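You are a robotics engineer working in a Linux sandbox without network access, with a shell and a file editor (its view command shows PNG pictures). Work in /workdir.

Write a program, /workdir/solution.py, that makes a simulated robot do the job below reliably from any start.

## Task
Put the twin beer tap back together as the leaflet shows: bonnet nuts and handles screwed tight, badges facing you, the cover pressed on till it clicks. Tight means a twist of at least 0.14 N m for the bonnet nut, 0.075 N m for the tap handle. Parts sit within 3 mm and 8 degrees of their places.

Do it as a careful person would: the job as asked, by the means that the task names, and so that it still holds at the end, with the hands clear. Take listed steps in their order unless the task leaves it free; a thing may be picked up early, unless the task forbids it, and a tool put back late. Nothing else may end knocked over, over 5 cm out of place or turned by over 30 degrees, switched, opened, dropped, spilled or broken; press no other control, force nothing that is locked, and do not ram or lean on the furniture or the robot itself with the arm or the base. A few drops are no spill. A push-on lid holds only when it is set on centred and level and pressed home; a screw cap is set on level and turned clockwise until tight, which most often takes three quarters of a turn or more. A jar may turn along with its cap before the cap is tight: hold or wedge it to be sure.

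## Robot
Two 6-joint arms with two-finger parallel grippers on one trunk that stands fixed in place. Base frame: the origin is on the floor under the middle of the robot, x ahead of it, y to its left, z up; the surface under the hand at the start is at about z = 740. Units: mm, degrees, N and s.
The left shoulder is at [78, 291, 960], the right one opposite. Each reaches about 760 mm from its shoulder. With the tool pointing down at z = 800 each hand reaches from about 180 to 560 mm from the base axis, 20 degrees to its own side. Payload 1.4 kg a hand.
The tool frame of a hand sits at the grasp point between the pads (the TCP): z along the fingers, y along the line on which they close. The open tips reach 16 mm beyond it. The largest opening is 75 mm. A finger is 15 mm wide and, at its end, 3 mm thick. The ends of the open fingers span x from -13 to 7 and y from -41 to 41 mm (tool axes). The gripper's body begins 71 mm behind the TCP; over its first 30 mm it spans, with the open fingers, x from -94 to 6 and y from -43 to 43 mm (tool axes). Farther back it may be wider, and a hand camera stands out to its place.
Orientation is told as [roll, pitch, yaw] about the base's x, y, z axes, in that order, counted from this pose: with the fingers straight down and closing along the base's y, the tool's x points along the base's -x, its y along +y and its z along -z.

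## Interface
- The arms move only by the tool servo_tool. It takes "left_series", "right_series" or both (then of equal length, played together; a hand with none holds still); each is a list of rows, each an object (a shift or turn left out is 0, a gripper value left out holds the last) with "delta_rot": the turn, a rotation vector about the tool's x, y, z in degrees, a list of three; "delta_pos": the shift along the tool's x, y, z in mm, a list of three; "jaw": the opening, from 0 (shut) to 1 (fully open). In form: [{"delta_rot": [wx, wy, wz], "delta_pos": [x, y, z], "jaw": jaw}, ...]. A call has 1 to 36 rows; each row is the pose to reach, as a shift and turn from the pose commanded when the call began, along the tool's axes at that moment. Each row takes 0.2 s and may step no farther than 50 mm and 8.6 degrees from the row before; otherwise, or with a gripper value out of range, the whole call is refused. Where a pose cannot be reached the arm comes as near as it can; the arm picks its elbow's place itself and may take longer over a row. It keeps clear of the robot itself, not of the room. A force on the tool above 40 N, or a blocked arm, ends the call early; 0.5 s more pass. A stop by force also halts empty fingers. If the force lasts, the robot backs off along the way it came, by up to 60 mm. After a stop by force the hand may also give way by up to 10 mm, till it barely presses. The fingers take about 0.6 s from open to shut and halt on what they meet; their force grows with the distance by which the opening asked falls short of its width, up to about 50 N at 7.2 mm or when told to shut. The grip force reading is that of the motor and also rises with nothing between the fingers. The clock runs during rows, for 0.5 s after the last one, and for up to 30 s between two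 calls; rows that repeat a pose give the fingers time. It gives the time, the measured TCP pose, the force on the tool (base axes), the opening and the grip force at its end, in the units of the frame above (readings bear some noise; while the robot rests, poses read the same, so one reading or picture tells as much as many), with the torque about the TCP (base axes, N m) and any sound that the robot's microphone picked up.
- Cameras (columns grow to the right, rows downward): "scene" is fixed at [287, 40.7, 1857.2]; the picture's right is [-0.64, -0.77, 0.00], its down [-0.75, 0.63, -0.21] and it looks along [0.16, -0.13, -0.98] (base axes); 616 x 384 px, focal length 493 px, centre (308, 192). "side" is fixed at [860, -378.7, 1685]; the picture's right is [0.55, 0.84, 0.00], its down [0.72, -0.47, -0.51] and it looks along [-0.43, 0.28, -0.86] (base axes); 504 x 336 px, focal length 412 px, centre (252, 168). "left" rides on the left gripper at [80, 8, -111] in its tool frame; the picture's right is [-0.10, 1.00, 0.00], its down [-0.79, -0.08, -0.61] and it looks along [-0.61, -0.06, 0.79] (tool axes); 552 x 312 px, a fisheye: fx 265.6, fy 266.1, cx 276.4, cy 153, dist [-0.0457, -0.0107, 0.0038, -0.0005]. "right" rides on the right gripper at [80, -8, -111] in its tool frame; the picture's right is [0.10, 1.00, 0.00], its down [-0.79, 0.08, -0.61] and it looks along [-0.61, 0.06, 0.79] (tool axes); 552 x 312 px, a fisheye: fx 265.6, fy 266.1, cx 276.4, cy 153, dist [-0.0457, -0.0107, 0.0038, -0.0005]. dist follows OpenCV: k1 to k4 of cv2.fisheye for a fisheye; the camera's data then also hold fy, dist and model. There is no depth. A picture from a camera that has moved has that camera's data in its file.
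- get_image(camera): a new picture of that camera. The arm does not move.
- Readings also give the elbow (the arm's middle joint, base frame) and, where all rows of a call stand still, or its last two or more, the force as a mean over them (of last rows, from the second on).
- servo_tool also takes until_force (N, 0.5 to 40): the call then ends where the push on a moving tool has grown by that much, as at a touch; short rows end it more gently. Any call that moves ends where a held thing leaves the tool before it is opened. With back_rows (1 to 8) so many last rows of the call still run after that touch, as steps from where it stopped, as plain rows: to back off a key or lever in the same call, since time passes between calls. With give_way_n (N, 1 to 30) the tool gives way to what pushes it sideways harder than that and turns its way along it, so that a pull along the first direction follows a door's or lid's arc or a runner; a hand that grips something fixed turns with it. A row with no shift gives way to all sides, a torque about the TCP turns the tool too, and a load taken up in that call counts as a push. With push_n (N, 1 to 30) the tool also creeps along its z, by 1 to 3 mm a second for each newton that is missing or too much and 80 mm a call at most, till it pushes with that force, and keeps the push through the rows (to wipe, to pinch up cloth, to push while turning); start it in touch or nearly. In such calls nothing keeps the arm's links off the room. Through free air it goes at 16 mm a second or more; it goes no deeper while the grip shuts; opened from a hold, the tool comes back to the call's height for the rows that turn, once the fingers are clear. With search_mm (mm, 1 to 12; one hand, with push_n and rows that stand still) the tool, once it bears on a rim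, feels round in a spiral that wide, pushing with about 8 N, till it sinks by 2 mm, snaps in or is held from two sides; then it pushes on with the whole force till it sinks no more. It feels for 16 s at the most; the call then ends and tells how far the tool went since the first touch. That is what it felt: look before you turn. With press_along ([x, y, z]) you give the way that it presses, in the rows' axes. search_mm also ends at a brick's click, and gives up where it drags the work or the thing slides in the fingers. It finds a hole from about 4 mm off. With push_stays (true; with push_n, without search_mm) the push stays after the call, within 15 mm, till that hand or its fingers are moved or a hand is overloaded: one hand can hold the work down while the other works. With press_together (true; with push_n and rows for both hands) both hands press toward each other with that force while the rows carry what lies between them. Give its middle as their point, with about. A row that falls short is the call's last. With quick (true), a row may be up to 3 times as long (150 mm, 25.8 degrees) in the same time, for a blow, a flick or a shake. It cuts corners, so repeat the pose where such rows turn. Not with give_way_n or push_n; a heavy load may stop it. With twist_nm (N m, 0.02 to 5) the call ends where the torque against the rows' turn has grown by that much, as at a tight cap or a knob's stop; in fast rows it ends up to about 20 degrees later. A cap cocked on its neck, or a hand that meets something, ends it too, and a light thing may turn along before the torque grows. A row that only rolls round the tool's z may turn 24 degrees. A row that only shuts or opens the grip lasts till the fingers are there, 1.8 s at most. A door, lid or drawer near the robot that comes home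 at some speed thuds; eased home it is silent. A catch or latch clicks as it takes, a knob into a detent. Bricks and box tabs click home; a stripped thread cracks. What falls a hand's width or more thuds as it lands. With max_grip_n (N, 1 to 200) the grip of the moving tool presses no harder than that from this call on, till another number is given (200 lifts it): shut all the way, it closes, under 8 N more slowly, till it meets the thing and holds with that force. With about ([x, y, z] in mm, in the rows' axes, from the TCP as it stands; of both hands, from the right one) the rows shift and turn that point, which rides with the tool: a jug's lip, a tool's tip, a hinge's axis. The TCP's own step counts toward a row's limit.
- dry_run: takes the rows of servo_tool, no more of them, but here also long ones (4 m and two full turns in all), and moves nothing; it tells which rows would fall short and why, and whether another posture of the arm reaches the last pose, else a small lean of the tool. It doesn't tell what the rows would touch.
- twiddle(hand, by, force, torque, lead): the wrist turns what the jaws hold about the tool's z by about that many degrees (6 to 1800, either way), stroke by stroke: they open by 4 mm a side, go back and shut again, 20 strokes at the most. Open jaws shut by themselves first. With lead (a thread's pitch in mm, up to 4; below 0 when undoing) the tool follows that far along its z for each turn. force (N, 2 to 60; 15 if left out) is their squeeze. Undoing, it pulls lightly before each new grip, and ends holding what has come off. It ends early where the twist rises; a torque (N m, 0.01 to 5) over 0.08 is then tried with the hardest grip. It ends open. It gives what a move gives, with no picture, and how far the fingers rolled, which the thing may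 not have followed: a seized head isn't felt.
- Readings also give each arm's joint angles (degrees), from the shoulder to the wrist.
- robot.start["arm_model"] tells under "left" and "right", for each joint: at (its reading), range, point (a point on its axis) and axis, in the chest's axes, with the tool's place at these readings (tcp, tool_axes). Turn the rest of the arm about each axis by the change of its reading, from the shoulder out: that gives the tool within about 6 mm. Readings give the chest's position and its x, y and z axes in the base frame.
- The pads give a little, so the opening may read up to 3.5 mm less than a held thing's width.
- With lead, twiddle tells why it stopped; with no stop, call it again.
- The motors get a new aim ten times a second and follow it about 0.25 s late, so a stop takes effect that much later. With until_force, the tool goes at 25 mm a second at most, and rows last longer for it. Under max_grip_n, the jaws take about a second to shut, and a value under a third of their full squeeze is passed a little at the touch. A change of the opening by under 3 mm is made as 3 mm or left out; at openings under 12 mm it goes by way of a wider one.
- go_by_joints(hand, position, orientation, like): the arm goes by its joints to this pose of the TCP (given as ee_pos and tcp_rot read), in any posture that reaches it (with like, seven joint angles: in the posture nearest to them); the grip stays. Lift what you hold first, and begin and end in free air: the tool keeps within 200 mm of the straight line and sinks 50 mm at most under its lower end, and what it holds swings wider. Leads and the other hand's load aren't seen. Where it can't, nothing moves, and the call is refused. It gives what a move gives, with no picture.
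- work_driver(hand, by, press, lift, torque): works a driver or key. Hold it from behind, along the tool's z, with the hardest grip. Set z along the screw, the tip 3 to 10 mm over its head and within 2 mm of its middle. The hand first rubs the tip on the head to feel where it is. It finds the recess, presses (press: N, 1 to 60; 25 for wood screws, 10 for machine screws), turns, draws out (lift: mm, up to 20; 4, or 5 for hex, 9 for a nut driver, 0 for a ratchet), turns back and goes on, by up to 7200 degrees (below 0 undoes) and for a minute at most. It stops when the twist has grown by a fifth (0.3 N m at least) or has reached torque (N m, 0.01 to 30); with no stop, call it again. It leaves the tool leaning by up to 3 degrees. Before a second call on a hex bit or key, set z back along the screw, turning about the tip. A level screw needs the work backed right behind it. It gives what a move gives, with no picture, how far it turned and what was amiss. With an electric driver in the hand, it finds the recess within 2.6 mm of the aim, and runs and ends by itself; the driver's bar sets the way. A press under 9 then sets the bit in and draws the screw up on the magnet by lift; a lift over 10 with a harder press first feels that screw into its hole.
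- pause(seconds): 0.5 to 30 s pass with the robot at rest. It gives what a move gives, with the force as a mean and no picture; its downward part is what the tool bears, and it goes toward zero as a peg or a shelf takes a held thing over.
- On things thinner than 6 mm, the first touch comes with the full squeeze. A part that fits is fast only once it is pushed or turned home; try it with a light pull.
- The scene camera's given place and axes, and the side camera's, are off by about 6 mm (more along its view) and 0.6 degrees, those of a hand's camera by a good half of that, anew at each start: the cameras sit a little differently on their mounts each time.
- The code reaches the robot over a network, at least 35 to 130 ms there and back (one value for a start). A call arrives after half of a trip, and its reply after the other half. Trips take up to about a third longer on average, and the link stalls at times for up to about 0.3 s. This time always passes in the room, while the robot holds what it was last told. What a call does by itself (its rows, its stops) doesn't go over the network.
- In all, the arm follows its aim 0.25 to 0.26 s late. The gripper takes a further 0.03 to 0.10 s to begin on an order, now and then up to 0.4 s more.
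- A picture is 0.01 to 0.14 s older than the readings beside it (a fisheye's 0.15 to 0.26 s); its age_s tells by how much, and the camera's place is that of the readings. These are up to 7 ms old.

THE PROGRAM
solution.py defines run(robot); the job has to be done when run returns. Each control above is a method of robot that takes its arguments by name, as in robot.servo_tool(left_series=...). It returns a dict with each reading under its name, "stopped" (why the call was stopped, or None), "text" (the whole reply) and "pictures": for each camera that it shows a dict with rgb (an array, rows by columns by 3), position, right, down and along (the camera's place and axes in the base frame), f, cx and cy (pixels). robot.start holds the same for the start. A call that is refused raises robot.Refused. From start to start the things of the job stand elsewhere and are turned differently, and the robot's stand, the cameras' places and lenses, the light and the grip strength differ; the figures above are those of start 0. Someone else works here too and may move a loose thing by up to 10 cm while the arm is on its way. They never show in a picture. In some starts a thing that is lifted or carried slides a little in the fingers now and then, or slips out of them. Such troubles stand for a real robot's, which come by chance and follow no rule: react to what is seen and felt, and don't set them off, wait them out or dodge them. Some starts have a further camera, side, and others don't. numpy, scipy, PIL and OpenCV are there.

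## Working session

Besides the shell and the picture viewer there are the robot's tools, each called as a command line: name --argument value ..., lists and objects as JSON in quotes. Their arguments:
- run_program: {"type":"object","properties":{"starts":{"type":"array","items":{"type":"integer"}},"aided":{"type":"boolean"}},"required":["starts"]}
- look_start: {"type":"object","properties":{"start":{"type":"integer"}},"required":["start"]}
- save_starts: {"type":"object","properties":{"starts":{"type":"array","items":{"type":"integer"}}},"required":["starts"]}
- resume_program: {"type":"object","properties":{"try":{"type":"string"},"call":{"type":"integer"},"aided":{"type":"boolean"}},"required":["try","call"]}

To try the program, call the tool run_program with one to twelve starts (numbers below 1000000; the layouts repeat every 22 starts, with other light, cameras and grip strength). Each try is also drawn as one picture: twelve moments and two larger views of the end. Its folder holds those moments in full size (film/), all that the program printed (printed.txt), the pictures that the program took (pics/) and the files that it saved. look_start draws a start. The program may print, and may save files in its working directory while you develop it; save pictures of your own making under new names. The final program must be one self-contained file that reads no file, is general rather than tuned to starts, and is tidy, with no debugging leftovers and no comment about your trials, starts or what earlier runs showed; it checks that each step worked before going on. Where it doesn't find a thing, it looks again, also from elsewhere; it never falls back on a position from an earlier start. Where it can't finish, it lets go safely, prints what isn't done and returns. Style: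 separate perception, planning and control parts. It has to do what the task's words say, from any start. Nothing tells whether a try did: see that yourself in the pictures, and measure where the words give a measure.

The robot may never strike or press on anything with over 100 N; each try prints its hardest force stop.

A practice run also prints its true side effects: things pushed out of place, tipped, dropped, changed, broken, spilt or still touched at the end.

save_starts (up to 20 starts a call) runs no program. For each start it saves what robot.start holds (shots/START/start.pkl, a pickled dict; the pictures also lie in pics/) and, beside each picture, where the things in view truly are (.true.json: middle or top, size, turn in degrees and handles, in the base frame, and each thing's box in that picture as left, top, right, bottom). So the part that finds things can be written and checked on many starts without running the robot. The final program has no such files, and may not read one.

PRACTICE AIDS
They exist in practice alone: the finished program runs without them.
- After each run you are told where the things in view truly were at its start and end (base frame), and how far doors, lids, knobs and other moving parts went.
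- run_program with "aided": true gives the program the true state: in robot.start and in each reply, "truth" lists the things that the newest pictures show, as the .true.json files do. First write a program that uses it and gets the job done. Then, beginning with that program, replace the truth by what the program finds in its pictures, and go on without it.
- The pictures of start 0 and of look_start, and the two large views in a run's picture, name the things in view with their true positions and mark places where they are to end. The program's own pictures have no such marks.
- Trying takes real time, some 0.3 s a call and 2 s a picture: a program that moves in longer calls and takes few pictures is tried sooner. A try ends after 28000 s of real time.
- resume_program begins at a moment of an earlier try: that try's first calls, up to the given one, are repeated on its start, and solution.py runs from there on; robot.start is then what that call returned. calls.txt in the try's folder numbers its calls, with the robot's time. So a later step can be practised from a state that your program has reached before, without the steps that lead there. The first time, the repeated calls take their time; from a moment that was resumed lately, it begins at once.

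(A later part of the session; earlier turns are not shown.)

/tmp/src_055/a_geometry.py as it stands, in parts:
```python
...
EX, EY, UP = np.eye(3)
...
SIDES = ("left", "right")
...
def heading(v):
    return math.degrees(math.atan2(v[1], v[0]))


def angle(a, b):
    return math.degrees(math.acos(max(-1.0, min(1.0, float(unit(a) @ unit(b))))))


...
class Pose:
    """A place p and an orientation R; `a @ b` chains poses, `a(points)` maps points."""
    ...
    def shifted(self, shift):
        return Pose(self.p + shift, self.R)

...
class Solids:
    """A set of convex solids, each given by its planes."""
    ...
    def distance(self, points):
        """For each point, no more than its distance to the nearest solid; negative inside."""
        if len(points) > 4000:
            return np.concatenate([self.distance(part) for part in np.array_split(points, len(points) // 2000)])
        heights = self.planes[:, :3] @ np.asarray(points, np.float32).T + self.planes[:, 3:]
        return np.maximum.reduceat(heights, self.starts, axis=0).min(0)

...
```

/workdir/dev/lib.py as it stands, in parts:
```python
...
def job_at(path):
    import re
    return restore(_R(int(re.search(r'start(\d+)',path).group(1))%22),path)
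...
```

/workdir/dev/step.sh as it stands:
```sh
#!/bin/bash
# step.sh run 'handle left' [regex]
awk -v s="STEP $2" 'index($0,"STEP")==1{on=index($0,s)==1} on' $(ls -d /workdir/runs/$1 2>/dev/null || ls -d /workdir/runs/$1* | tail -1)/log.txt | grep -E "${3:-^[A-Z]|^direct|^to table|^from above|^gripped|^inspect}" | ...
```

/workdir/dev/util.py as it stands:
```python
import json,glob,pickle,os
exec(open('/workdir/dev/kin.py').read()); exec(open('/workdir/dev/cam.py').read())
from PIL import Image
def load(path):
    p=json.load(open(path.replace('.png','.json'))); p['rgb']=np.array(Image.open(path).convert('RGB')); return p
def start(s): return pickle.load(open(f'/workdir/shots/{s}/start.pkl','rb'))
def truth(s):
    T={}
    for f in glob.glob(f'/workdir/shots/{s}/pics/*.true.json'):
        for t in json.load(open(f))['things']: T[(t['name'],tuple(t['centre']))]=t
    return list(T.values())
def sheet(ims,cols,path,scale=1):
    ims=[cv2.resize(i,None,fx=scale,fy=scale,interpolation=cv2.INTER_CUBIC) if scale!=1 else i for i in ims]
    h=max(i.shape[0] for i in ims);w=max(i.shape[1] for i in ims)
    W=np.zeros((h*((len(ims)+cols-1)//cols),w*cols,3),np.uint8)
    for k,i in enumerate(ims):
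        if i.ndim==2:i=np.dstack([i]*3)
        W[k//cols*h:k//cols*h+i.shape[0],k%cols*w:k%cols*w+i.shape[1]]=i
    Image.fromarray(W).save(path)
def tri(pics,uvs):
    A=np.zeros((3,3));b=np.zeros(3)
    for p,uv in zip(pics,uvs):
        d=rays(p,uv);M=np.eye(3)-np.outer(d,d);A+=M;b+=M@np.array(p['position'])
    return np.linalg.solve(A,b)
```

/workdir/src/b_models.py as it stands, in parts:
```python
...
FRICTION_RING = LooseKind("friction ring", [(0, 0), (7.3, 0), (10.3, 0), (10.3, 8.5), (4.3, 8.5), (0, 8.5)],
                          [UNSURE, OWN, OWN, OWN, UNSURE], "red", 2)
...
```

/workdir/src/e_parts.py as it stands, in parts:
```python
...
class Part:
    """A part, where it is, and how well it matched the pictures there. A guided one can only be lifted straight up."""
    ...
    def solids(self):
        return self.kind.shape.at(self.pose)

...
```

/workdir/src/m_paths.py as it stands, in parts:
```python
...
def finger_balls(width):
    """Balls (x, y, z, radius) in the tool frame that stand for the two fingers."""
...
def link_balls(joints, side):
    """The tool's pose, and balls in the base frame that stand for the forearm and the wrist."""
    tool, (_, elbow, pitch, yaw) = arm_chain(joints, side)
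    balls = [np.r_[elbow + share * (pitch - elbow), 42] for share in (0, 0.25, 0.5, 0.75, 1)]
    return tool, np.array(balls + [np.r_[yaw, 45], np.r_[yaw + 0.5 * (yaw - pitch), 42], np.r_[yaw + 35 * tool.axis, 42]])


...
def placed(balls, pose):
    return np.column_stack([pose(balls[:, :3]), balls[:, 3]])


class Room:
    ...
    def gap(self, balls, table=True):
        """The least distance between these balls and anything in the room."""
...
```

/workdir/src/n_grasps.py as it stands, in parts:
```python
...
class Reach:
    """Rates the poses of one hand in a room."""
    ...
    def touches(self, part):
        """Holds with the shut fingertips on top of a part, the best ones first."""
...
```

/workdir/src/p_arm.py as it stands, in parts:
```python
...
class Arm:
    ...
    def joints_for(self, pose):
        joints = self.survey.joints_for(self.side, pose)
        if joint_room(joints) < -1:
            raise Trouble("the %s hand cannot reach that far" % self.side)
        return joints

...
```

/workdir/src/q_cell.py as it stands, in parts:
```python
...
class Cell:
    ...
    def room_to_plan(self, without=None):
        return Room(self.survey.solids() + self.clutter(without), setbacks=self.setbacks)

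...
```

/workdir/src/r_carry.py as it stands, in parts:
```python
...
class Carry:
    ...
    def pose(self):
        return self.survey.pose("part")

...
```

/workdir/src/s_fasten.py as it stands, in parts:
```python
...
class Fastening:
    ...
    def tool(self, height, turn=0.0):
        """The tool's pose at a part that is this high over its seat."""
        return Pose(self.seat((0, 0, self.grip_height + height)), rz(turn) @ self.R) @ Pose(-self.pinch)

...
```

```bash
cd /workdir && cat > /tmp/t1.py <<'E'
from lib import *
for run,sd,y in (('056_start1','left',57),('056_start18','right',-57)):
  for cp in (13,8):
    J=job_at('%s/cp_%d.pkl'%(run,cp));C=J.cell;S=C.survey;T=S.pose('tap')
    part=Part(FRICTION_RING,T@Pose((38,y,6)))
    C.parts=[p for p in C.parts if p.kind is not FRICTION_RING and p.match>.8]
    room=C.room_to_plan();t=time.time()
    for side in SIDES:
        R=Reach(S,side,room);H=R.touches(part)
        sol=Solids(S.solids()[1:])
        def fg(tool):
            b=placed(finger_balls(0),tool);return (sol.distance(b[:,:3])-b[:,3]).min()
        print(run,cp,side,len(H),round(time.time()-t,1))
        for h in H[:2]+sorted(H,key=lambda h:-fg(h.tool))[:3]:
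            q=S.joints_for(side,h.tool)
            print('   cost %.1f fg %.1f fg-3 %.1f'%(h.cost,fg(h.tool),fg(h.tool.shifted(-3*UP))),'lean',round(angle(h.tool.axis,-UP)),'head',round(heading(h.tool.axis)),'q',q.round(),'gap',round(room.gap(np.concatenate([placed(R.palm,h.tool),link_balls(q,side)[1]])),1),h.access.round())
E
dev/py /tmp/t1.py
```

```text
056_start1 13 left 29 0.7
   cost 3.2 fg 1.8 fg-3 1.0 lean 48 head -79 q [12. 79. 39. 41. 46. 26.] gap 13.0 [ 0.  0. 45.]
   cost 3.2 fg 1.6 fg-3 0.9 lean 50 head -80 q [12. 80. 37. 41. 45. 20.] gap 13.1 [ 0.  0. 45.]
   cost 3.8 fg 4.8 fg-3 5.6 lean 60 head -85 q [ 9. 88. 29. 42. 33. 38.] gap 12.2 [ 0.  0. 45.]
   cost 3.8 fg 4.5 fg-3 5.3 lean 60 head -85 q [ 9. 87. 31. 41. 32. 36.] gap 10.5 [ 0.  0. 45.]
   cost 4.0 fg 4.4 fg-3 5.2 lean 55 head -85 q [10. 86. 33. 44. 38. 48.] gap 13.4 [-3. 29. 35.]
056_start1 13 right 0 1.3
056_start1 8 left 35 0.7
   cost 3.1 fg 1.2 fg-3 0.4 lean 51 head -79 q [12. 78. 42. 37. 44. 27.] gap 16.4 [ 0.  0. 45.]
   cost 3.1 fg 1.5 fg-3 0.7 lean 51 head -80 q [11. 79. 42. 37. 43. 34.] gap 17.9 [ 0.  0. 45.]
   cost 3.8 fg 5.0 fg-3 5.8 lean 61 head -85 q [ 9. 87. 32. 40. 32. 39.] gap 10.1 [ 0.  0. 45.]
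   cost 4.1 fg 4.6 fg-3 5.4 lean 56 head -85 q [10. 86. 32. 44. 37. 45.] gap 13.4 [-3. 29. 34.]
   cost 3.7 fg 4.5 fg-3 5.3 lean 59 head -85 q [10. 88. 29. 44. 34. 35.] gap 13.9 [ 0.  0. 45.]
056_start1 8 right 0 1.3
056_start18 13 left 0 0.4
056_start18 13 right 12 1.3
   cost 3.2 fg 1.1 fg-3 0.9 lean 18 head 56 q [ 4. 73. 38. 61. 78. 13.] gap 6.7 [ 0.  0. 45.]
   cost 3.3 fg 2.0 fg-3 1.2 lean 29 head 71 q [ 1. 76. 36. 62. 65.  5.] gap 6.7 [ 0.  0. 45.]
   cost 4.5 fg 3.7 fg-3 3.0 lean 18 head 64 q [ 4. 79. 26. 69. 76.  5.] gap 7.8 [ -6. -13.  43.]
   cost 4.1 fg 3.2 fg-3 2.4 lean 15 head 55 q [ 6. 77. 29. 67. 80.  5.] gap 6.2 [-5. -7. 44.]
   cost 3.9 fg 3.1 fg-3 3.0 lean 20 head 65 q [ 4. 78. 29. 67. 75.  7.] gap 7.5 [ -5. -10.  44.]
056_start18 8 left 0 0.5
056_start18 8 right 2 1.3
   cost 3.4 fg 1.2 fg-3 0.5 lean 31 head 72 q [-0. 76. 36. 61. 63.  6.] gap 6.5 [ 0.  0. 45.]
   cost 4.4 fg 2.9 fg-3 2.1 lean 25 head 71 q [ 2. 80. 27. 68. 69.  8.] gap 8.6 [ -6. -18.  41.]
   cost 4.4 fg 2.9 fg-3 2.1 lean 25 head 71 q [ 2. 80. 27. 68. 69.  8.] gap 8.6 [ -6. -18.  41.]
   cost 3.4 fg 1.2 fg-3 0.5 lean 31 head 72 q [-0. 76. 36. 61. 63.  6.] gap 6.5 [ 0.  0. 45.]
```

```bash
cd /workdir && dev/step.sh 056_start18 'friction ring left' '^(T |TRY|TROUBLE|Route|measure fr|refind)' 200; for r in runs/05[2-6]_start*; do awk -v r=$r '/^STEP/{on=/friction/} on&&/^T /{l=$0} /^STEP/&&l{print substr(r,6),l; l=""}' $r/log.txt; done | grep -o "^[^ ]*\|true [-0-9.]* t[0-9]*" | paste -sd' ' | fold -w 200
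```

```text
measure friction ring [(91,100,0.89,0.73),(86,-75,0.88,0.69),(0,153,0.63,0.46),(90,-77,0.89,0.7),(100,93,0.86,0.73),(180,-96,0.61,0.46)]
Route fric rest 4.23 ('left',21,20) [-42.0,170.0,10.0] 91
T 45 - fit 0.77 off [174.3,-20.1,-0.0] tilt 91 F [-4,2,1] true -15.3 t90 e-t [1,0,0]
T 46 - fit 0.76 off [174.2,-20.3,0.0] tilt 92 F [0,-1,3] true -15.3 t90 e-t [1,0,0]
T 47 H fit 0.79 off [173.8,-19.8,40.1] tilt 90 F [1,0,-2] true 24.7 t91 e-t [1,1,0]
T 48 H fit 0.80 off [2.2,-1.3,33.5] tilt 90 F [2,-3,-1] true 18.7 t91 e-t [1,0,0]
T 49 H fit 0.78 off [-0.1,0.3,7.9] tilt 90 F [-2,2,2] true -7.3 t91 e-t [1,0,0]
measure friction ring [(90,124,0.93,0.82),(85,-61,0.86,0.7),(0,63,0.76,0.59),(88,-61,0.85,0.69),(90,124,0.93,0.82),(179,-105,0.69,0.52)]
Route fric fit 2.32 ('right',20,70) [-217.0,188.0,10.0] 90
T 50 - fit 0.61 off [-139.8,115.6,-103.5] tilt 90 F [-3,-6,0] true -117.8 t90 e-t [1,0,-1] ([1,2],0)
T 51 - fit 0.67 off [-139.8,115.5,-103.4] tilt 91 F [1,5,-1] true -117.8 t90 e-t [1,0,-1] ([1,2],0)
T 52 H fit 0.68 off [-139.9,116.1,-58.5] tilt 91 F [2,4,-2] true -73.8 t90 e-t [0,0,1] ([1,2],0)
T 53 H fit 0.74 off [1.0,-2.0,53.6] tilt 0 F [0,0,2] true 53.2 t179 e-t [1,2,0] ([1,2],0)
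TRY edge friction ring 0 0
T 54 H fit 0.76 off [0.8,-0.3,41.7] tilt 0 F [0,0,2] true 41.2 t179 e-t [2,2,0] ([1,2],0)
T 55 H fit 0.74 off [0.3,0.2,31.0] tilt 0 F [-1,1,2] true 30.2 t179 e-t [1,1,0] ([1,2],0)
TRY lower friction ring 2.0 1
T 56 H fit 0.60 off [-1.7,1.6,0.5] tilt 0 F [2,0,2] true 0.2 t179 e-t [1,2,0] ([1,1],2)
T 57 - fit 0.74 off [-1.4,0.4,0.4] tilt 3 F [0,0,-3] true 0.2 t180 e-t [2,1,0] ([-4,2],0)
052_start1 true 0.2 t0 052_start10 true 0.2 t0 052_start10 true 0.2 t0 052_start18 true 0.2 t180 052_start4 true 0.2 t0 052_start4 true 0.2 t0 052_start5 true 0.2 t0 052_start6 true 0.2 t0 052_start6 
true 0.2 t0 055_start18 true 0.2 t0 055_start18 true -113.8 t0 055_start7 true 0.2 t0 055_start7 true 0.2 t0 056_start1 true 0.2 t0 056_start12 true 0.2 t0 056_start12 true 0.2 t0 056_start16 true 0.2
 t0 056_start16 true 0.2 t0 056_start18 true 0.2 t180 056_start5 true 0.2 t0 056_start5 true 0.2 t0
```

```bash
cd /workdir && wc -l src/*.py
```

```text
   327 src/a_geometry.py
   157 src/b_models.py
   258 src/c_fit.py
   412 src/d_survey.py
   232 src/e_parts.py
   110 src/m_paths.py
   337 src/n_grasps.py
   156 src/p_arm.py
   207 src/q_cell.py
   246 src/r_carry.py
   130 src/s_fasten.py
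   150 src/t_job.py
    18 src/z_run.py
  2740 total
```

```bash
cd /workdir && cat src/t_job.py src/z_run.py
```

```text
# ----------------------------------------------------------------------------
# The job
# ----------------------------------------------------------------------------

STEPS = [(COVER, "left")] + [(kind, side) for kind in (SEAT_RING, LEVER, FRICTION_RING, NUT, HANDLE, BADGE) for side in SIDES]


class Job:
    """Works through the leaflet's steps."""

    SEATED_FIT = {COVER: 0.52, SEAT_RING: 0.54, LEVER: 0.44, FRICTION_RING: 0.56, NUT: 0.44, HANDLE: 0.56, BADGE: 0.56}

    def __init__(self, cell):
        self.cell, self.survey = cell, cell.survey
        self.steps, self.carry, self.lost_at, self.askew = list(STEPS), None, None, None

    def routes(self, part, side):
        return Routes(self.survey, [arm.side for arm in self.cell.usable], self.cell.room_to_plan(part), part, side)

    def follow(self, part, pictures, route, side, fussy):
        """Moves a part along its route."""
        cell = self.cell
        dbg("Route", part.kind.name[:4], route.purpose, route.cost, (route.pick.side, round(angle(route.pick.tool.axis, -UP)), round(angle(route.place.tool.axis, -UP))), self.survey.pose("tap").inv(part.middle).round(), round(part.tilt))  # DBG
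        self.carry = carry = Carry(cell, part, route, fussy)
        if route.purpose == "drag":
            cell.parts.append(Part(part.kind, carry.drag(pictures), 0.7))
            return
        carry.take(pictures)
        carry.bring()
        if route.purpose == "rest":
            carry.set_down()
            carry.release()
            cell.parts.append(Part(part.kind, carry.pose))
            return
        try:
            carry.insert(side)
        except Trouble:
            if carry.holding:
                raise
        carry.release()

    def make_room(self, points, wanted=None):
        """Moves a loose part that lies close to these points on to a free spot; tells whether there was one to move."""
        gaps = [(Solids(part.solids()).distance(points).min(), part) for part in self.cell.parts
                if part is not wanted and part.kind in LOOSE_KINDS and part.match > 0.55]
        for gap, guess in sorted(gaps, key=first):
            part, pictures = self.cell.inspect(guess) if gap < 22 else (None, [])
            route = self.routes(part, "left").aside() if part else Route()
            if route.cost < np.inf:
                self.follow(part, pictures, route, None, False)
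                return True
        return False

    def move_part(self, kind, side, may_rest, fussy):
        """Moves a part on to its seat, or else prepares for that by one move; tells whether it is on its seat."""
        cell, wanted = self.cell, sum(other is kind for other, _ in self.steps)
        self.carry = None
        try:
            part, pictures = (self.askew, []) if self.askew else cell.find(kind, side, wanted, self.lost_at)
        except Hopeless:
            if self.lost_at is not None and self.make_room(self.lost_at + 15 * circle(6)):
                return False
            raise
        self.lost_at = self.askew = None
        route = self.routes(part, side).best(may_rest)
        if (route.cost == np.inf or route.purpose == "drag" or cell.mishaps_at(part)) and self.make_room(part.surface, part):
            return False
        if route.cost == np.inf:
            dbg("Route", kind.name[:4], "inf", self.survey.pose("tap").inv(part.middle).round(), round(part.tilt))  # DBG
            cell.awkward.append(part.middle)
            raise Trouble("no hand can take the %s from where it lies" % kind.name)
        self.follow(part, pictures, route, side, fussy)
        return route.purpose == "fit"

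    def askew_on_seat(self, fussy):
        kind, carry = self.carry.kind, self.carry
        most_tilt = 15 if kind is LEVER else 4.5 if kind is BADGE and fussy else 9
        return carry.height > TOO_HIGH[kind] or angle(carry.pose.axis, UP) > most_tilt

    def check_seat(self, kind, side, fussy):
        """Makes sure that the part which was just let go sits on its seat, or on the start of its thread."""
        cell, survey, carry = self.cell, self.survey, self.carry
        if kind in (FRICTION_RING, NUT, HANDLE):
            survey.loosen(side + " lever", [3, 0.5])
        fit = carry.look()
        if fit < self.SEATED_FIT[kind] + 0.08 or kind is BADGE or self.askew_on_seat(fussy):
            cell.parts.append(Part(kind, carry.pose))
            pictures = cell.close_views(cell.parts[-1])
            cell.parts.pop()
            proper = carry.station(THREAD_LENGTH if kind in (NUT, HANDLE) else 0.0)
            fit = survey.refind([(proper, [0.6, 0.6, 1.5, 3, 3, 3]), (carry.pose, [2, 2, 3, 6, 6, 6])], pictures, cell.clutter())
            snap(pictures[-1], survey, {"part": fit}, kind), rep(carry)  # DBG
        if fit < self.SEATED_FIT[kind]:
            raise Astray("the %s is not on its place" % kind.name)
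        if self.askew_on_seat(fussy):
            self.askew = Part(kind, carry.pose, guided=True)
            cell.parts.append(self.askew)
            raise Astray("the %s sits askew" % kind.name)

    def let_go(self):
        """After a mishap: sets down what is still held, frees the hands, and notes where to look for the part."""
        carry, cell = self.carry, self.cell
        if carry:
            self.lost_at = carry.lay_down() if carry.holding else carry.pose.p
            lying = carry.part in cell.parts
            cell.setbacks.append((carry.arm.side, (carry.pick if lying else carry.place).tool))
            if lying:
                cell.awkward.append(carry.part.middle)
                carry.part.match = 0.5 if carry.kind in LOOSE_KINDS else 1.0
        self.carry = None
        self.survey.hand_over(None)
        for arm in cell.arms.values():
            arm.back_off()

    def fit(self, kind, side):
        """Does one step of the leaflet, trying again after mishaps."""
        moves, mishaps, seated = 0, 0, False
        while moves + mishaps < 24:
            try:
                if not seated:
                    if not self.move_part(kind, side, moves <= mishaps // 3, mishaps < 4):
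                        moves += 1
                        continue
                    self.check_seat(kind, side, mishaps < 2)
                    seated, self.carry = True, None
                if kind is COVER:
                    Fastening(self.cell, kind, side).press()
                elif kind in (NUT, HANDLE):
                    Fastening(self.cell, kind, side).screw()
                self.survey.mount(kind, side)
                self.cell.setbacks.clear()
                return
            except Trouble as trouble:
                dbg("TROUBLE", kind.name, side, trouble)  # DBG
                mishaps += 1
                self.let_go()
                if seated and isinstance(trouble, Astray):
                    seated, self.lost_at = False, self.survey.pose("part").p
                if isinstance(trouble, Hopeless):
                    raise
        raise Trouble("the %s could not be brought to its place" % kind.name)

    def work(self):
        while self.steps:
            dbg("STEP", self.steps[0][0].name, self.steps[0][1])  # DBG
            self.fit(*self.steps[0])
            del self.steps[0]
            checkpoint(self, len(self.steps))  # DBG


def run(robot):
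    robot = Counted(robot)  # DBG
    cell = Cell(robot)
    job = Job(cell)
    try:
        cell.look_round()
        checkpoint(job, len(job.steps))  # DBG
        job.work()
    except (Trouble, robot.Refused) as trouble:
        print("Stopped: %s." % trouble)
        print("Not done: %s." % ", ".join(kind.name if kind is COVER else "%s %s" % (side, kind.name) for kind, side in job.steps))
    for arm in cell.arms.values():
        try:
            cell.park(arm)
        except (Trouble, robot.Refused) as trouble:
            print("The %s hand could not be parked: %s." % (arm.side, trouble))
```

```bash
cd /workdir && cat src/s_fasten.py
```

```text
# ----------------------------------------------------------------------------
# Control: pressing and screwing
# ----------------------------------------------------------------------------

class Fastening:
    """A hand that comes from above to a part which already sits on the tap."""

    def __init__(self, cell, kind, side):
        self.cell, self.survey, self.kind, self.side = cell, cell.survey, kind, side
        self.arm = self.R = self.pinch = self.grip_height = self.sweep = None

    @property
    def seat(self):
        return self.survey.pose("tap") @ seat_of(self.kind, self.side)

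    def tool(self, height, turn=0.0):
        """The tool's pose at a part that is this high over its seat."""
        return Pose(self.seat((0, 0, self.grip_height + height)), rz(turn) @ self.R) @ Pose(-self.pinch)

    def look(self):
        picture = self.cell.picture(self.arm.side)
        fits = self.survey.improve(picture, self.survey.known + ["part"], self.cell.clutter())
        snap(picture, self.survey, fits, self.kind)  # DBG
        rep(self)  # DBG
        return fits.get("part", 0.0)

    def come(self, grip_height, pinch, opening, sweeps):
        """Chooses the hand, its pose and the width of its strokes, and brings it to just above the part."""
        cell, survey = self.cell, self.survey
        self.grip_height, self.pinch = grip_height, pinch
        room, place = cell.room_to_plan(), self.seat((0, 0, grip_height))
        options = [(cost + 0.4 * rank, tool, arm, sweep) for rank, sweep in enumerate(sweeps) for arm in cell.usable
                   for cost, tool in [Reach(survey, arm.side, room).from_above(place, pinch, opening, sweep)]]
        cost, tool, self.arm, self.sweep = min(options, key=first)
        dbg("from above", cost, self.arm.side, self.sweep, tool and angle(tool.axis, -UP))  # DBG
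        if cost == np.inf:
            raise Hopeless("no hand can come to the %s from above" % self.kind.name)
        self.R = tool.R
        cell.park(cell.other(self.arm))
        cell.setbacks.append((self.arm.side, tool))
        room = Room(survey.solids() + cell.clutter() + self.kind.shape.at(survey.pose("part")), cell.other(self.arm).body())
        self.arm.travel(self.arm.joints_for(self.tool(45, self.sweep / 2)), room, opening)
        for height in (40, 15):
            self.arm.move(self.tool(height, self.sweep / 2))
            fit = self.look()
        if fit < 0.4:
            raise Astray("the %s is not on its place" % self.kind.name)

    def press(self):
        """Presses on the part with shut fingertips till it clicks."""
        self.come(self.kind.height, np.array([1.0, 0.0, FINGER_TIP]), 0, [0])
        arm = self.arm
        for spot in (np.zeros(3), *(9 * circle(3))):
            arm.move(self.tool(7).shifted(spot), within=1.2)
            arm.glide(self.tool(0).shifted(spot), step=2)
            top, clicked = self.seat((0, 0, self.grip_height)) + spot, False
            for force in (4, 8, 12, 16, 20, 24, 28, 32):
                aim = arm.aim_for(self.tool(0).shifted(spot), -force * UP, top)
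                stopped = arm.send([arm.aim.toward(aim, share) for share in (0.4, 0.8, 1.0)])
                clicked = arm.heard("snap") or arm.heard("click")
                if clicked or stopped:
                    break
            arm.glide(self.tool(0).shifted(spot), step=6)
            arm.glide(self.tool(20).shifted(spot))
            self.survey.strained(arm.side, 1)
            if clicked:
                return
        raise Trouble("the %s did not click" % self.kind.name)

    def arc(self, start, end, height, sink=0.0):
        shares = np.linspace(0, 1, math.ceil(abs(end - start) / 7) + 1)
        return [self.arm.aim_for(self.tool(height - sink * share, start + share * (end - start))) for share in shares]

    @property
    def turn(self):
        """How far the tool stands turned from the middle of its stroke."""
        return turn_of(self.arm.pose.R @ self.R.T)[2]

    def screw(self):
        """Turns the part clockwise, stroke by stroke, till it resists with well over the twist that is asked."""
        grip_height, width, force = (21, 33.0, 30) if self.kind is NUT else (70, 22.5, 24)
        opening = width + 12
        self.come(grip_height, DEEP_PINCH, opening, (120, 90, 60, 36))
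        arm, half = self.arm, self.sweep / 2
        turned, running, tight = 0.0, [], False
        arm.move(self.tool(THREAD_LENGTH, half), within=1.5)
        while not tight and turned < 2200:
            height = max(0.0, THREAD_LENGTH - THREAD_PITCH * turned / 360)
            arm.grip(0, force)
            if abs(arm.width - width) > 3:
                break
            stopped = arm.send(self.arc(half, -half, height, 1.5), twist_nm=0.2)
            turned += half - self.turn
            usual = np.median(running) if len(running) > 2 else 0.08
            running.append(arm.torque[2])
            dbg("STROKE", turned, arm.torque[2], arm.width, bool(stopped))  # DBG
            if stopped or arm.torque[2] > usual + 0.12:
                trials = 1 if turned > 0.85 * 360 * THREAD_LENGTH / THREAD_PITCH else 2
                tight = all(self.resists(height, opening, force, usual + 0.15) for _ in range(trials))
            self.go_back(half, height, opening)
            if len(running) % 3 == 0:
                self.survey.loosen("part", [0.3, 0.3, 1.5, 1, 1, 1])
                self.look()
        arm.glide(self.tool(45, half))
        if not tight:
            raise Trouble("the %s did not come tight" % self.kind.name)
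        return turned

    def go_back(self, end, height, opening):
        start = self.turn
        self.arm.grip(opening)
        self.arm.send(self.arc(start, end, height))

    def resists(self, height, opening, force, torque):
        """Takes a new grip and turns in short steps; tells whether the part held against this torque."""
        arm, half = self.arm, self.sweep / 2
        self.go_back(half, height, opening)
        arm.grip(0, force)
        felt = []
        for start in np.arange(half, max(-half, half - 54), -9.0):
            arm.send(self.arc(start, start - 9, height))
            felt.append(arm.torque[2])
            if len(felt) > 2 and min(felt[-2:]) > torque:
                break
        dbg("RESISTS", np.array(felt), torque)  # DBG
        if max(felt) > torque and self.kind is HANDLE:
            arm.send(self.arc(self.turn, self.turn + LEVER_PLAY, height))
        return max(felt) > torque
```

```bash
cd /workdir && cat src/r_carry.py
```

```text
# ----------------------------------------------------------------------------
# Control: taking a part, carrying it and setting it in place
# ----------------------------------------------------------------------------

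DRAG_PUSH = 5.0


class Carry:
    """One part on its way, from the grasp to the release. Heights are those of its foot over its place."""

    FEELING = [(0, 0), (0, 0), (-1.2, 0), (1.2, 0), (0, 1), (0, -1), (-2.4, 0), (2.4, 0), (-1.2, -1), (1.2, 1),
               (-1.2, 1), (1.2, -1), (-3.6, 0), (3.6, 0)]

    def __init__(self, cell, part, route, fussy):
        self.cell, self.survey, self.arm = cell, cell.survey, cell.arms[route.pick.side]
        self.least_fit = 0.46 if fussy and part.kind is not LEVER else 0.4
        self.part, self.kind, self.pick, self.place = part, part.kind, route.pick, route.place
        self.target = self.survey.pose("tap").inv @ self.place.tool @ self.place.grasp.pose.inv
        self.lever, self.follow = None, 0.0

    @property
    def pose(self):
        return self.survey.pose("part")

    @property
    def holding(self):
        return self.survey.holder is not None and self.arm.width > self.pick.grasp.width - 4.5

    def look(self, fresh=False, unseen=0.0):
        """Takes a picture and fits the part and the fixed things to it; gives the part's fit, or `unseen`."""
        survey, picture, clutter = self.survey, self.cell.picture(self.arm.side), self.cell.clutter(self.part)
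        if not survey.holder:
            fits = survey.improve(picture, survey.known + ["part"], clutter)
        elif self.holding:
            fits = {"part": survey.check_hold(picture, fresh), **survey.improve(picture, survey.known, clutter)}
        else:
            raise Trouble("the %s slipped out of the fingers" % self.kind.name)
        snap(picture, self.survey, fits, self.kind)  # DBG
        rep(self)  # DBG
        return fits.get("part", unseen)

    def approach(self, pictures):
        """Brings the open fingers round the part, checking on the way that it is still there."""
        arm, survey, pick, part = self.arm, self.survey, self.pick, self.part
        frame = pick.tool @ pick.grasp.pose.inv
        if part.kind not in LOOSE_KINDS:
            survey.follow(part.kind.shape, frame, [2, 2, 0.5, 2, 2, 2])
        else:
            survey.follow(part.kind.shape, frame, [3, 3, 0.4, 1, 1, 6] if part.still else [3, 3, 2, 5, 5, 5])
        for picture in pictures:
            survey.improve(picture, ["part"], self.cell.clutter(part))
        self.cell.park(self.cell.other(arm))
        arm.travel(arm.joints_for(pick.tool.shifted(pick.access)), self.cell.room(arm), pick.opening)
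        for share in (1.0, 0.4):
            arm.move((self.pose @ pick.grasp.pose).shifted(share * pick.access), within=3)
            if self.look(unseen=1.0) < self.least_fit:
                raise Trouble("the %s is no longer where it was" % part.kind.name)
        tool = self.pose @ pick.grasp.pose
        arm.move(tool.shifted(0.1 * pick.access), within=1.0)
        arm.move(tool, within=1.2, step=3)
        return tool

    def drag(self, pictures):
        """Presses the shut fingertips on the part and draws it over the table; gives the place where it should be now."""
        arm, shift = self.arm, self.place.tool.p - self.pick.tool.p
        tool, tip = self.approach(pictures), SHUT_TIPS.mean(0)
        line = [tool.shifted(share * shift) for share in (0, 0, *np.linspace(0, 1, 30), 1)]
        arm.send([arm.aim_for(pose, -DRAG_PUSH * UP, pose(tip)) for pose in line])
        arm.glide(line[-1].shifted(self.place.access))
        self.survey.strained(arm.side, 1)
        self.part.match = 0.5
        return self.pose.shifted(shift)

    def take(self, pictures):
        arm, survey, grasp, kind = self.arm, self.survey, self.pick.grasp, self.kind
        tool = self.approach(pictures)
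        arm.grip(0)
        dbg("gripped", arm.width, grasp.width)  # DBG
        if not -3.0 < arm.width - grasp.width < 2.5:
            arm.grip(self.pick.opening)
            arm.glide(tool.shifted(self.pick.access))
            raise Trouble("the fingers missed the %s" % kind.name)
        self.cell.parts.remove(self.part)
        survey.hand_over(arm.side)
        survey.loosen_grip([1, 3, 1, 5, 4, 4] if kind is BADGE else [0.5, 3, 0.5, 3, 1, 3])
        survey.observe(lambda x: nudged_pose(survey.part_pose, survey.state("part", x))(grasp.centred)[:, 1],
                       [0.3] * len(grasp.centred))
        heights = np.linspace(0, kind.height, 5)
        arm.load = placed(np.array([(0, 0, z, kind.radius + 1) for z in heights]), survey.held)
        for offset in self.pick.legs:
            arm.glide(tool.shifted(offset))
        if self.look(fresh=True) < self.least_fit - 0.05:
            raise Trouble("the %s lies askew in the fingers" % kind.name)

    def tool_for(self, pose):
        """The pose of the tool that gives the held part this one."""
        held = self.survey.held
        if self.kind not in LOOSE_KINDS:
            return pose @ held.inv
        R = swing(self.place.tool.R @ held.axis, pose.axis) @ self.place.tool.R
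        return Pose(pose.p - R @ held.p, R)

    @property
    def seat(self):
        return self.survey.pose("tap") @ self.target

    @property
    def height(self):
        return self.pose.p[2] - self.seat.p[2]

    def station(self, height, ahead=0.0, tilt=0.0, across=0.0):
        """The part's pose near its place; `ahead` is away from the hand's camera, and a tilt lowers the near edge."""
        onward = unit((self.place.tool.axis - self.place.tool.R[:, 0]) * [1, 1, 0])
        sideways = cross(UP, onward)
        shift = height * UP + ahead * onward + across * sideways
        if self.follow:
            shift[:2] += self.follow * (self.survey.pose(self.lever)((0, 0, LEVER.height)) - self.seat.p)[:2]
        return self.seat.shifted(shift).turned(rotation(-tilt * sideways))

    def bring(self):
        self.arm.travel(self.arm.joints_for(self.tool_for(self.station(self.place.rise))), self.cell.room(self.arm))
        self.look()

    def hover(self, *station, within=1.2):
        """Holds the part at a station in free air, looking until the pictures agree."""
        for _ in range(3):
            self.arm.move(self.tool_for(self.station(*station)))
            self.look()
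            if norm((self.pose.p - self.station(*station).p) * [1, 1, 0.4]) < within:
                break

    def stroke(self, keys):
        """Runs through (rows, pose of the part, downward push) in one go, and looks where the part has got to."""
        aims = [self.arm.aim]
        for rows, pose, push in keys:
            start, goal = aims[-1], self.arm.aim_for(self.tool_for(pose), -push * UP, pose.p)
            aims += [start.toward(goal, (k + 1) / rows) for k in range(rows)]
        self.arm.send(aims[1:])
        self.survey.strained(self.arm.side, 2)
        self.look()

    def drag_in(self, edge, tilt, lead, across, sway=3.0, pull=4.0):
        """Sets the part down tilted and a little too far, and drags it back, swaying, till its low edge is caught."""
        self.hover(edge + 5, lead, tilt, across, within=2.0)
        keys = [(4, self.station(edge - 3, lead, tilt, across), 0.0)]
        for k, share in enumerate(np.minimum(np.arange(1, 9) / 6, 1)):
            keys.append((2, self.station(edge - 3 - share, lead - (lead + pull) * share, tilt, sway * (-1) ** k), 3 * share))
        for k, share in enumerate(np.linspace(1, 0, 7)):
            keys.append((2, self.station(edge - 4, -pull * share, tilt * max(0, 1.2 * share - 0.2), sway * share * (-1) ** k), 3.0))
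        self.stroke(keys)

    def work_down(self, height, sway=2.0, rows=24, ahead=0.0, across=0.0):
        """Lowers the part to this height while circling, so that it finds its way past edges."""
        start, keys = self.height, []
        for k in range(1, rows + 1):
            x, y, _ = circle(6)[k % 6] * sway * min(1.0, (rows - k) / 6)
            keys.append((1, self.station(start + (height - start) * min(1.0, 1.5 * k / rows), ahead + x, 0, across + y), 0.0))
        self.stroke(keys)

    def lift_to(self, height):
        self.arm.glide(self.tool_for(self.station(height)), step=3)
        self.survey.strained(self.arm.side, 1)

    def pass_edge(self, edge, ahead, across):
        """Tries to get the part's foot past an edge at this height; tells whether it did."""
        tilt = ENTRY_TILTS.get(self.kind)
        past = edge - (2.3 if tilt else 4.0)
        dbg("TRY edge", self.kind.name, ahead, across)  # DBG
        if tilt:
            self.drag_in(edge, tilt, 1.5 + ahead, across)
        else:
            self.hover(edge + 3, ahead, 0, across, within=1.0)
            self.work_down(edge - 5.5, 1.5, 18, ahead, across)
        if self.height > past and (self.height < edge - 0.8 or self.kind is LEVER):
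            self.work_down(max(edge - 8, -1), 1.5, 18)
        return self.height < past

    def lower(self, height, slack):
        """Works the part down till it is within `slack` of this height, or will go no farther."""
        for deeper, sway in ((1, 2), (4, 3), (7, 3), (7, 4)):
            dbg("TRY lower", self.kind.name, height, deeper)  # DBG
            self.work_down(height - deeper, sway)
            if self.height < height + slack:
                break

    def insert(self, side):
        """Sets the part on its seat or on the start of its thread, feeling for the way ever farther from the likely one."""
        kind = self.kind
        edge, self.lever = ENTRY_HEIGHTS[kind] - SEAT_HEIGHTS[kind], side + " lever"
        for ahead, across in self.FEELING:
            self.follow = {FRICTION_RING: 1.0, NUT: 0.5, HANDLE: 1.0}.get(kind, 0.0)
            if kind is NUT:
                self.hover(edge - kind.height + 7, ahead, 0, across)
                self.lower(edge - kind.height - 4, 3.0)
                entered = self.height < edge - kind.height - 1
            else:
                entered = self.pass_edge(edge, ahead, across)
            if entered:
                self.follow = 0.0
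                if kind is NUT:
                    self.hover(THREAD_LENGTH + 6)
                if kind not in (COVER, SEAT_RING):
                    self.lower({NUT: THREAD_LENGTH - 2, HANDLE: THREAD_LENGTH, FRICTION_RING: 2.0}.get(kind, 0.0), 2.5 + 0.5 * (kind is NUT))
                if self.height < (edge - 9 if kind is FRICTION_RING else TOO_HIGH[kind] + 2):
                    return
            self.lift_to(edge + 8 - kind.height * (kind is NUT))
        raise Trouble("the %s does not go into its place" % kind.name)

    def set_down(self):
        """Lowers the part on to the table."""
        self.hover(6.0, within=2.5)
        self.arm.glide(self.tool_for(self.station(0.5)), step=3)

    def lay_down(self):
        """Takes the part to a free spot on the table, or back, in the attitude in which it was found; gives that place."""
        arm, held, room = self.arm, self.survey.held, self.cell.room(self.arm)
        if norm((self.pose.p - self.seat.p)[:2]) < 30:
            arm.glide(arm.pose.shifted(UP * max(0.0, self.place.rise - self.height)))
        reach, options = Reach(self.survey, arm.side, room), [(6.0, self.pick.tool.shifted(2 * UP))]
        for spot, turn in itertools.product(free_spots(self.survey, room, self.kind, arm.side), range(0, 360, 20)):
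            R = rz(turn) @ self.pick.tool.R
            lowest = (held(np.concatenate(self.kind.shape.hulls)) @ R.T)[:, 2].min()
            tool = Pose(spot + UP * max(2 - lowest, FINGER_TIP + 3), R)
            options.append((reach.along(tool, [45 * UP], arm.width + 12) + reach.posture(tool), tool))
        for cost, tool in sorted(options, key=first)[:8]:
            if cost < np.inf:
                with suppress(Trouble):
                    arm.travel(arm.joints_for(tool.shifted(45 * UP)), room)
                    arm.glide(tool, step=6)
                    break
            if not self.holding:
                break
        return self.pose.p

    def release(self):
        """Opens the fingers and draws the hand away."""
        arm, tool = self.arm, self.arm.pose
        self.survey.hand_over(None)
        arm.grip(self.place.opening)
        arm.load = np.zeros((0, 4))
        upright_handle = self.kind is HANDLE and self.pose.axis[2] > 0.7
        arm.glide(tool.shifted(-50 * tool.axis if upright_handle else self.place.access))
        self.survey.strained(arm.side, 1)
        self.survey.loosen("part", [1, 1, 1.5, 3, 3, 3])
```

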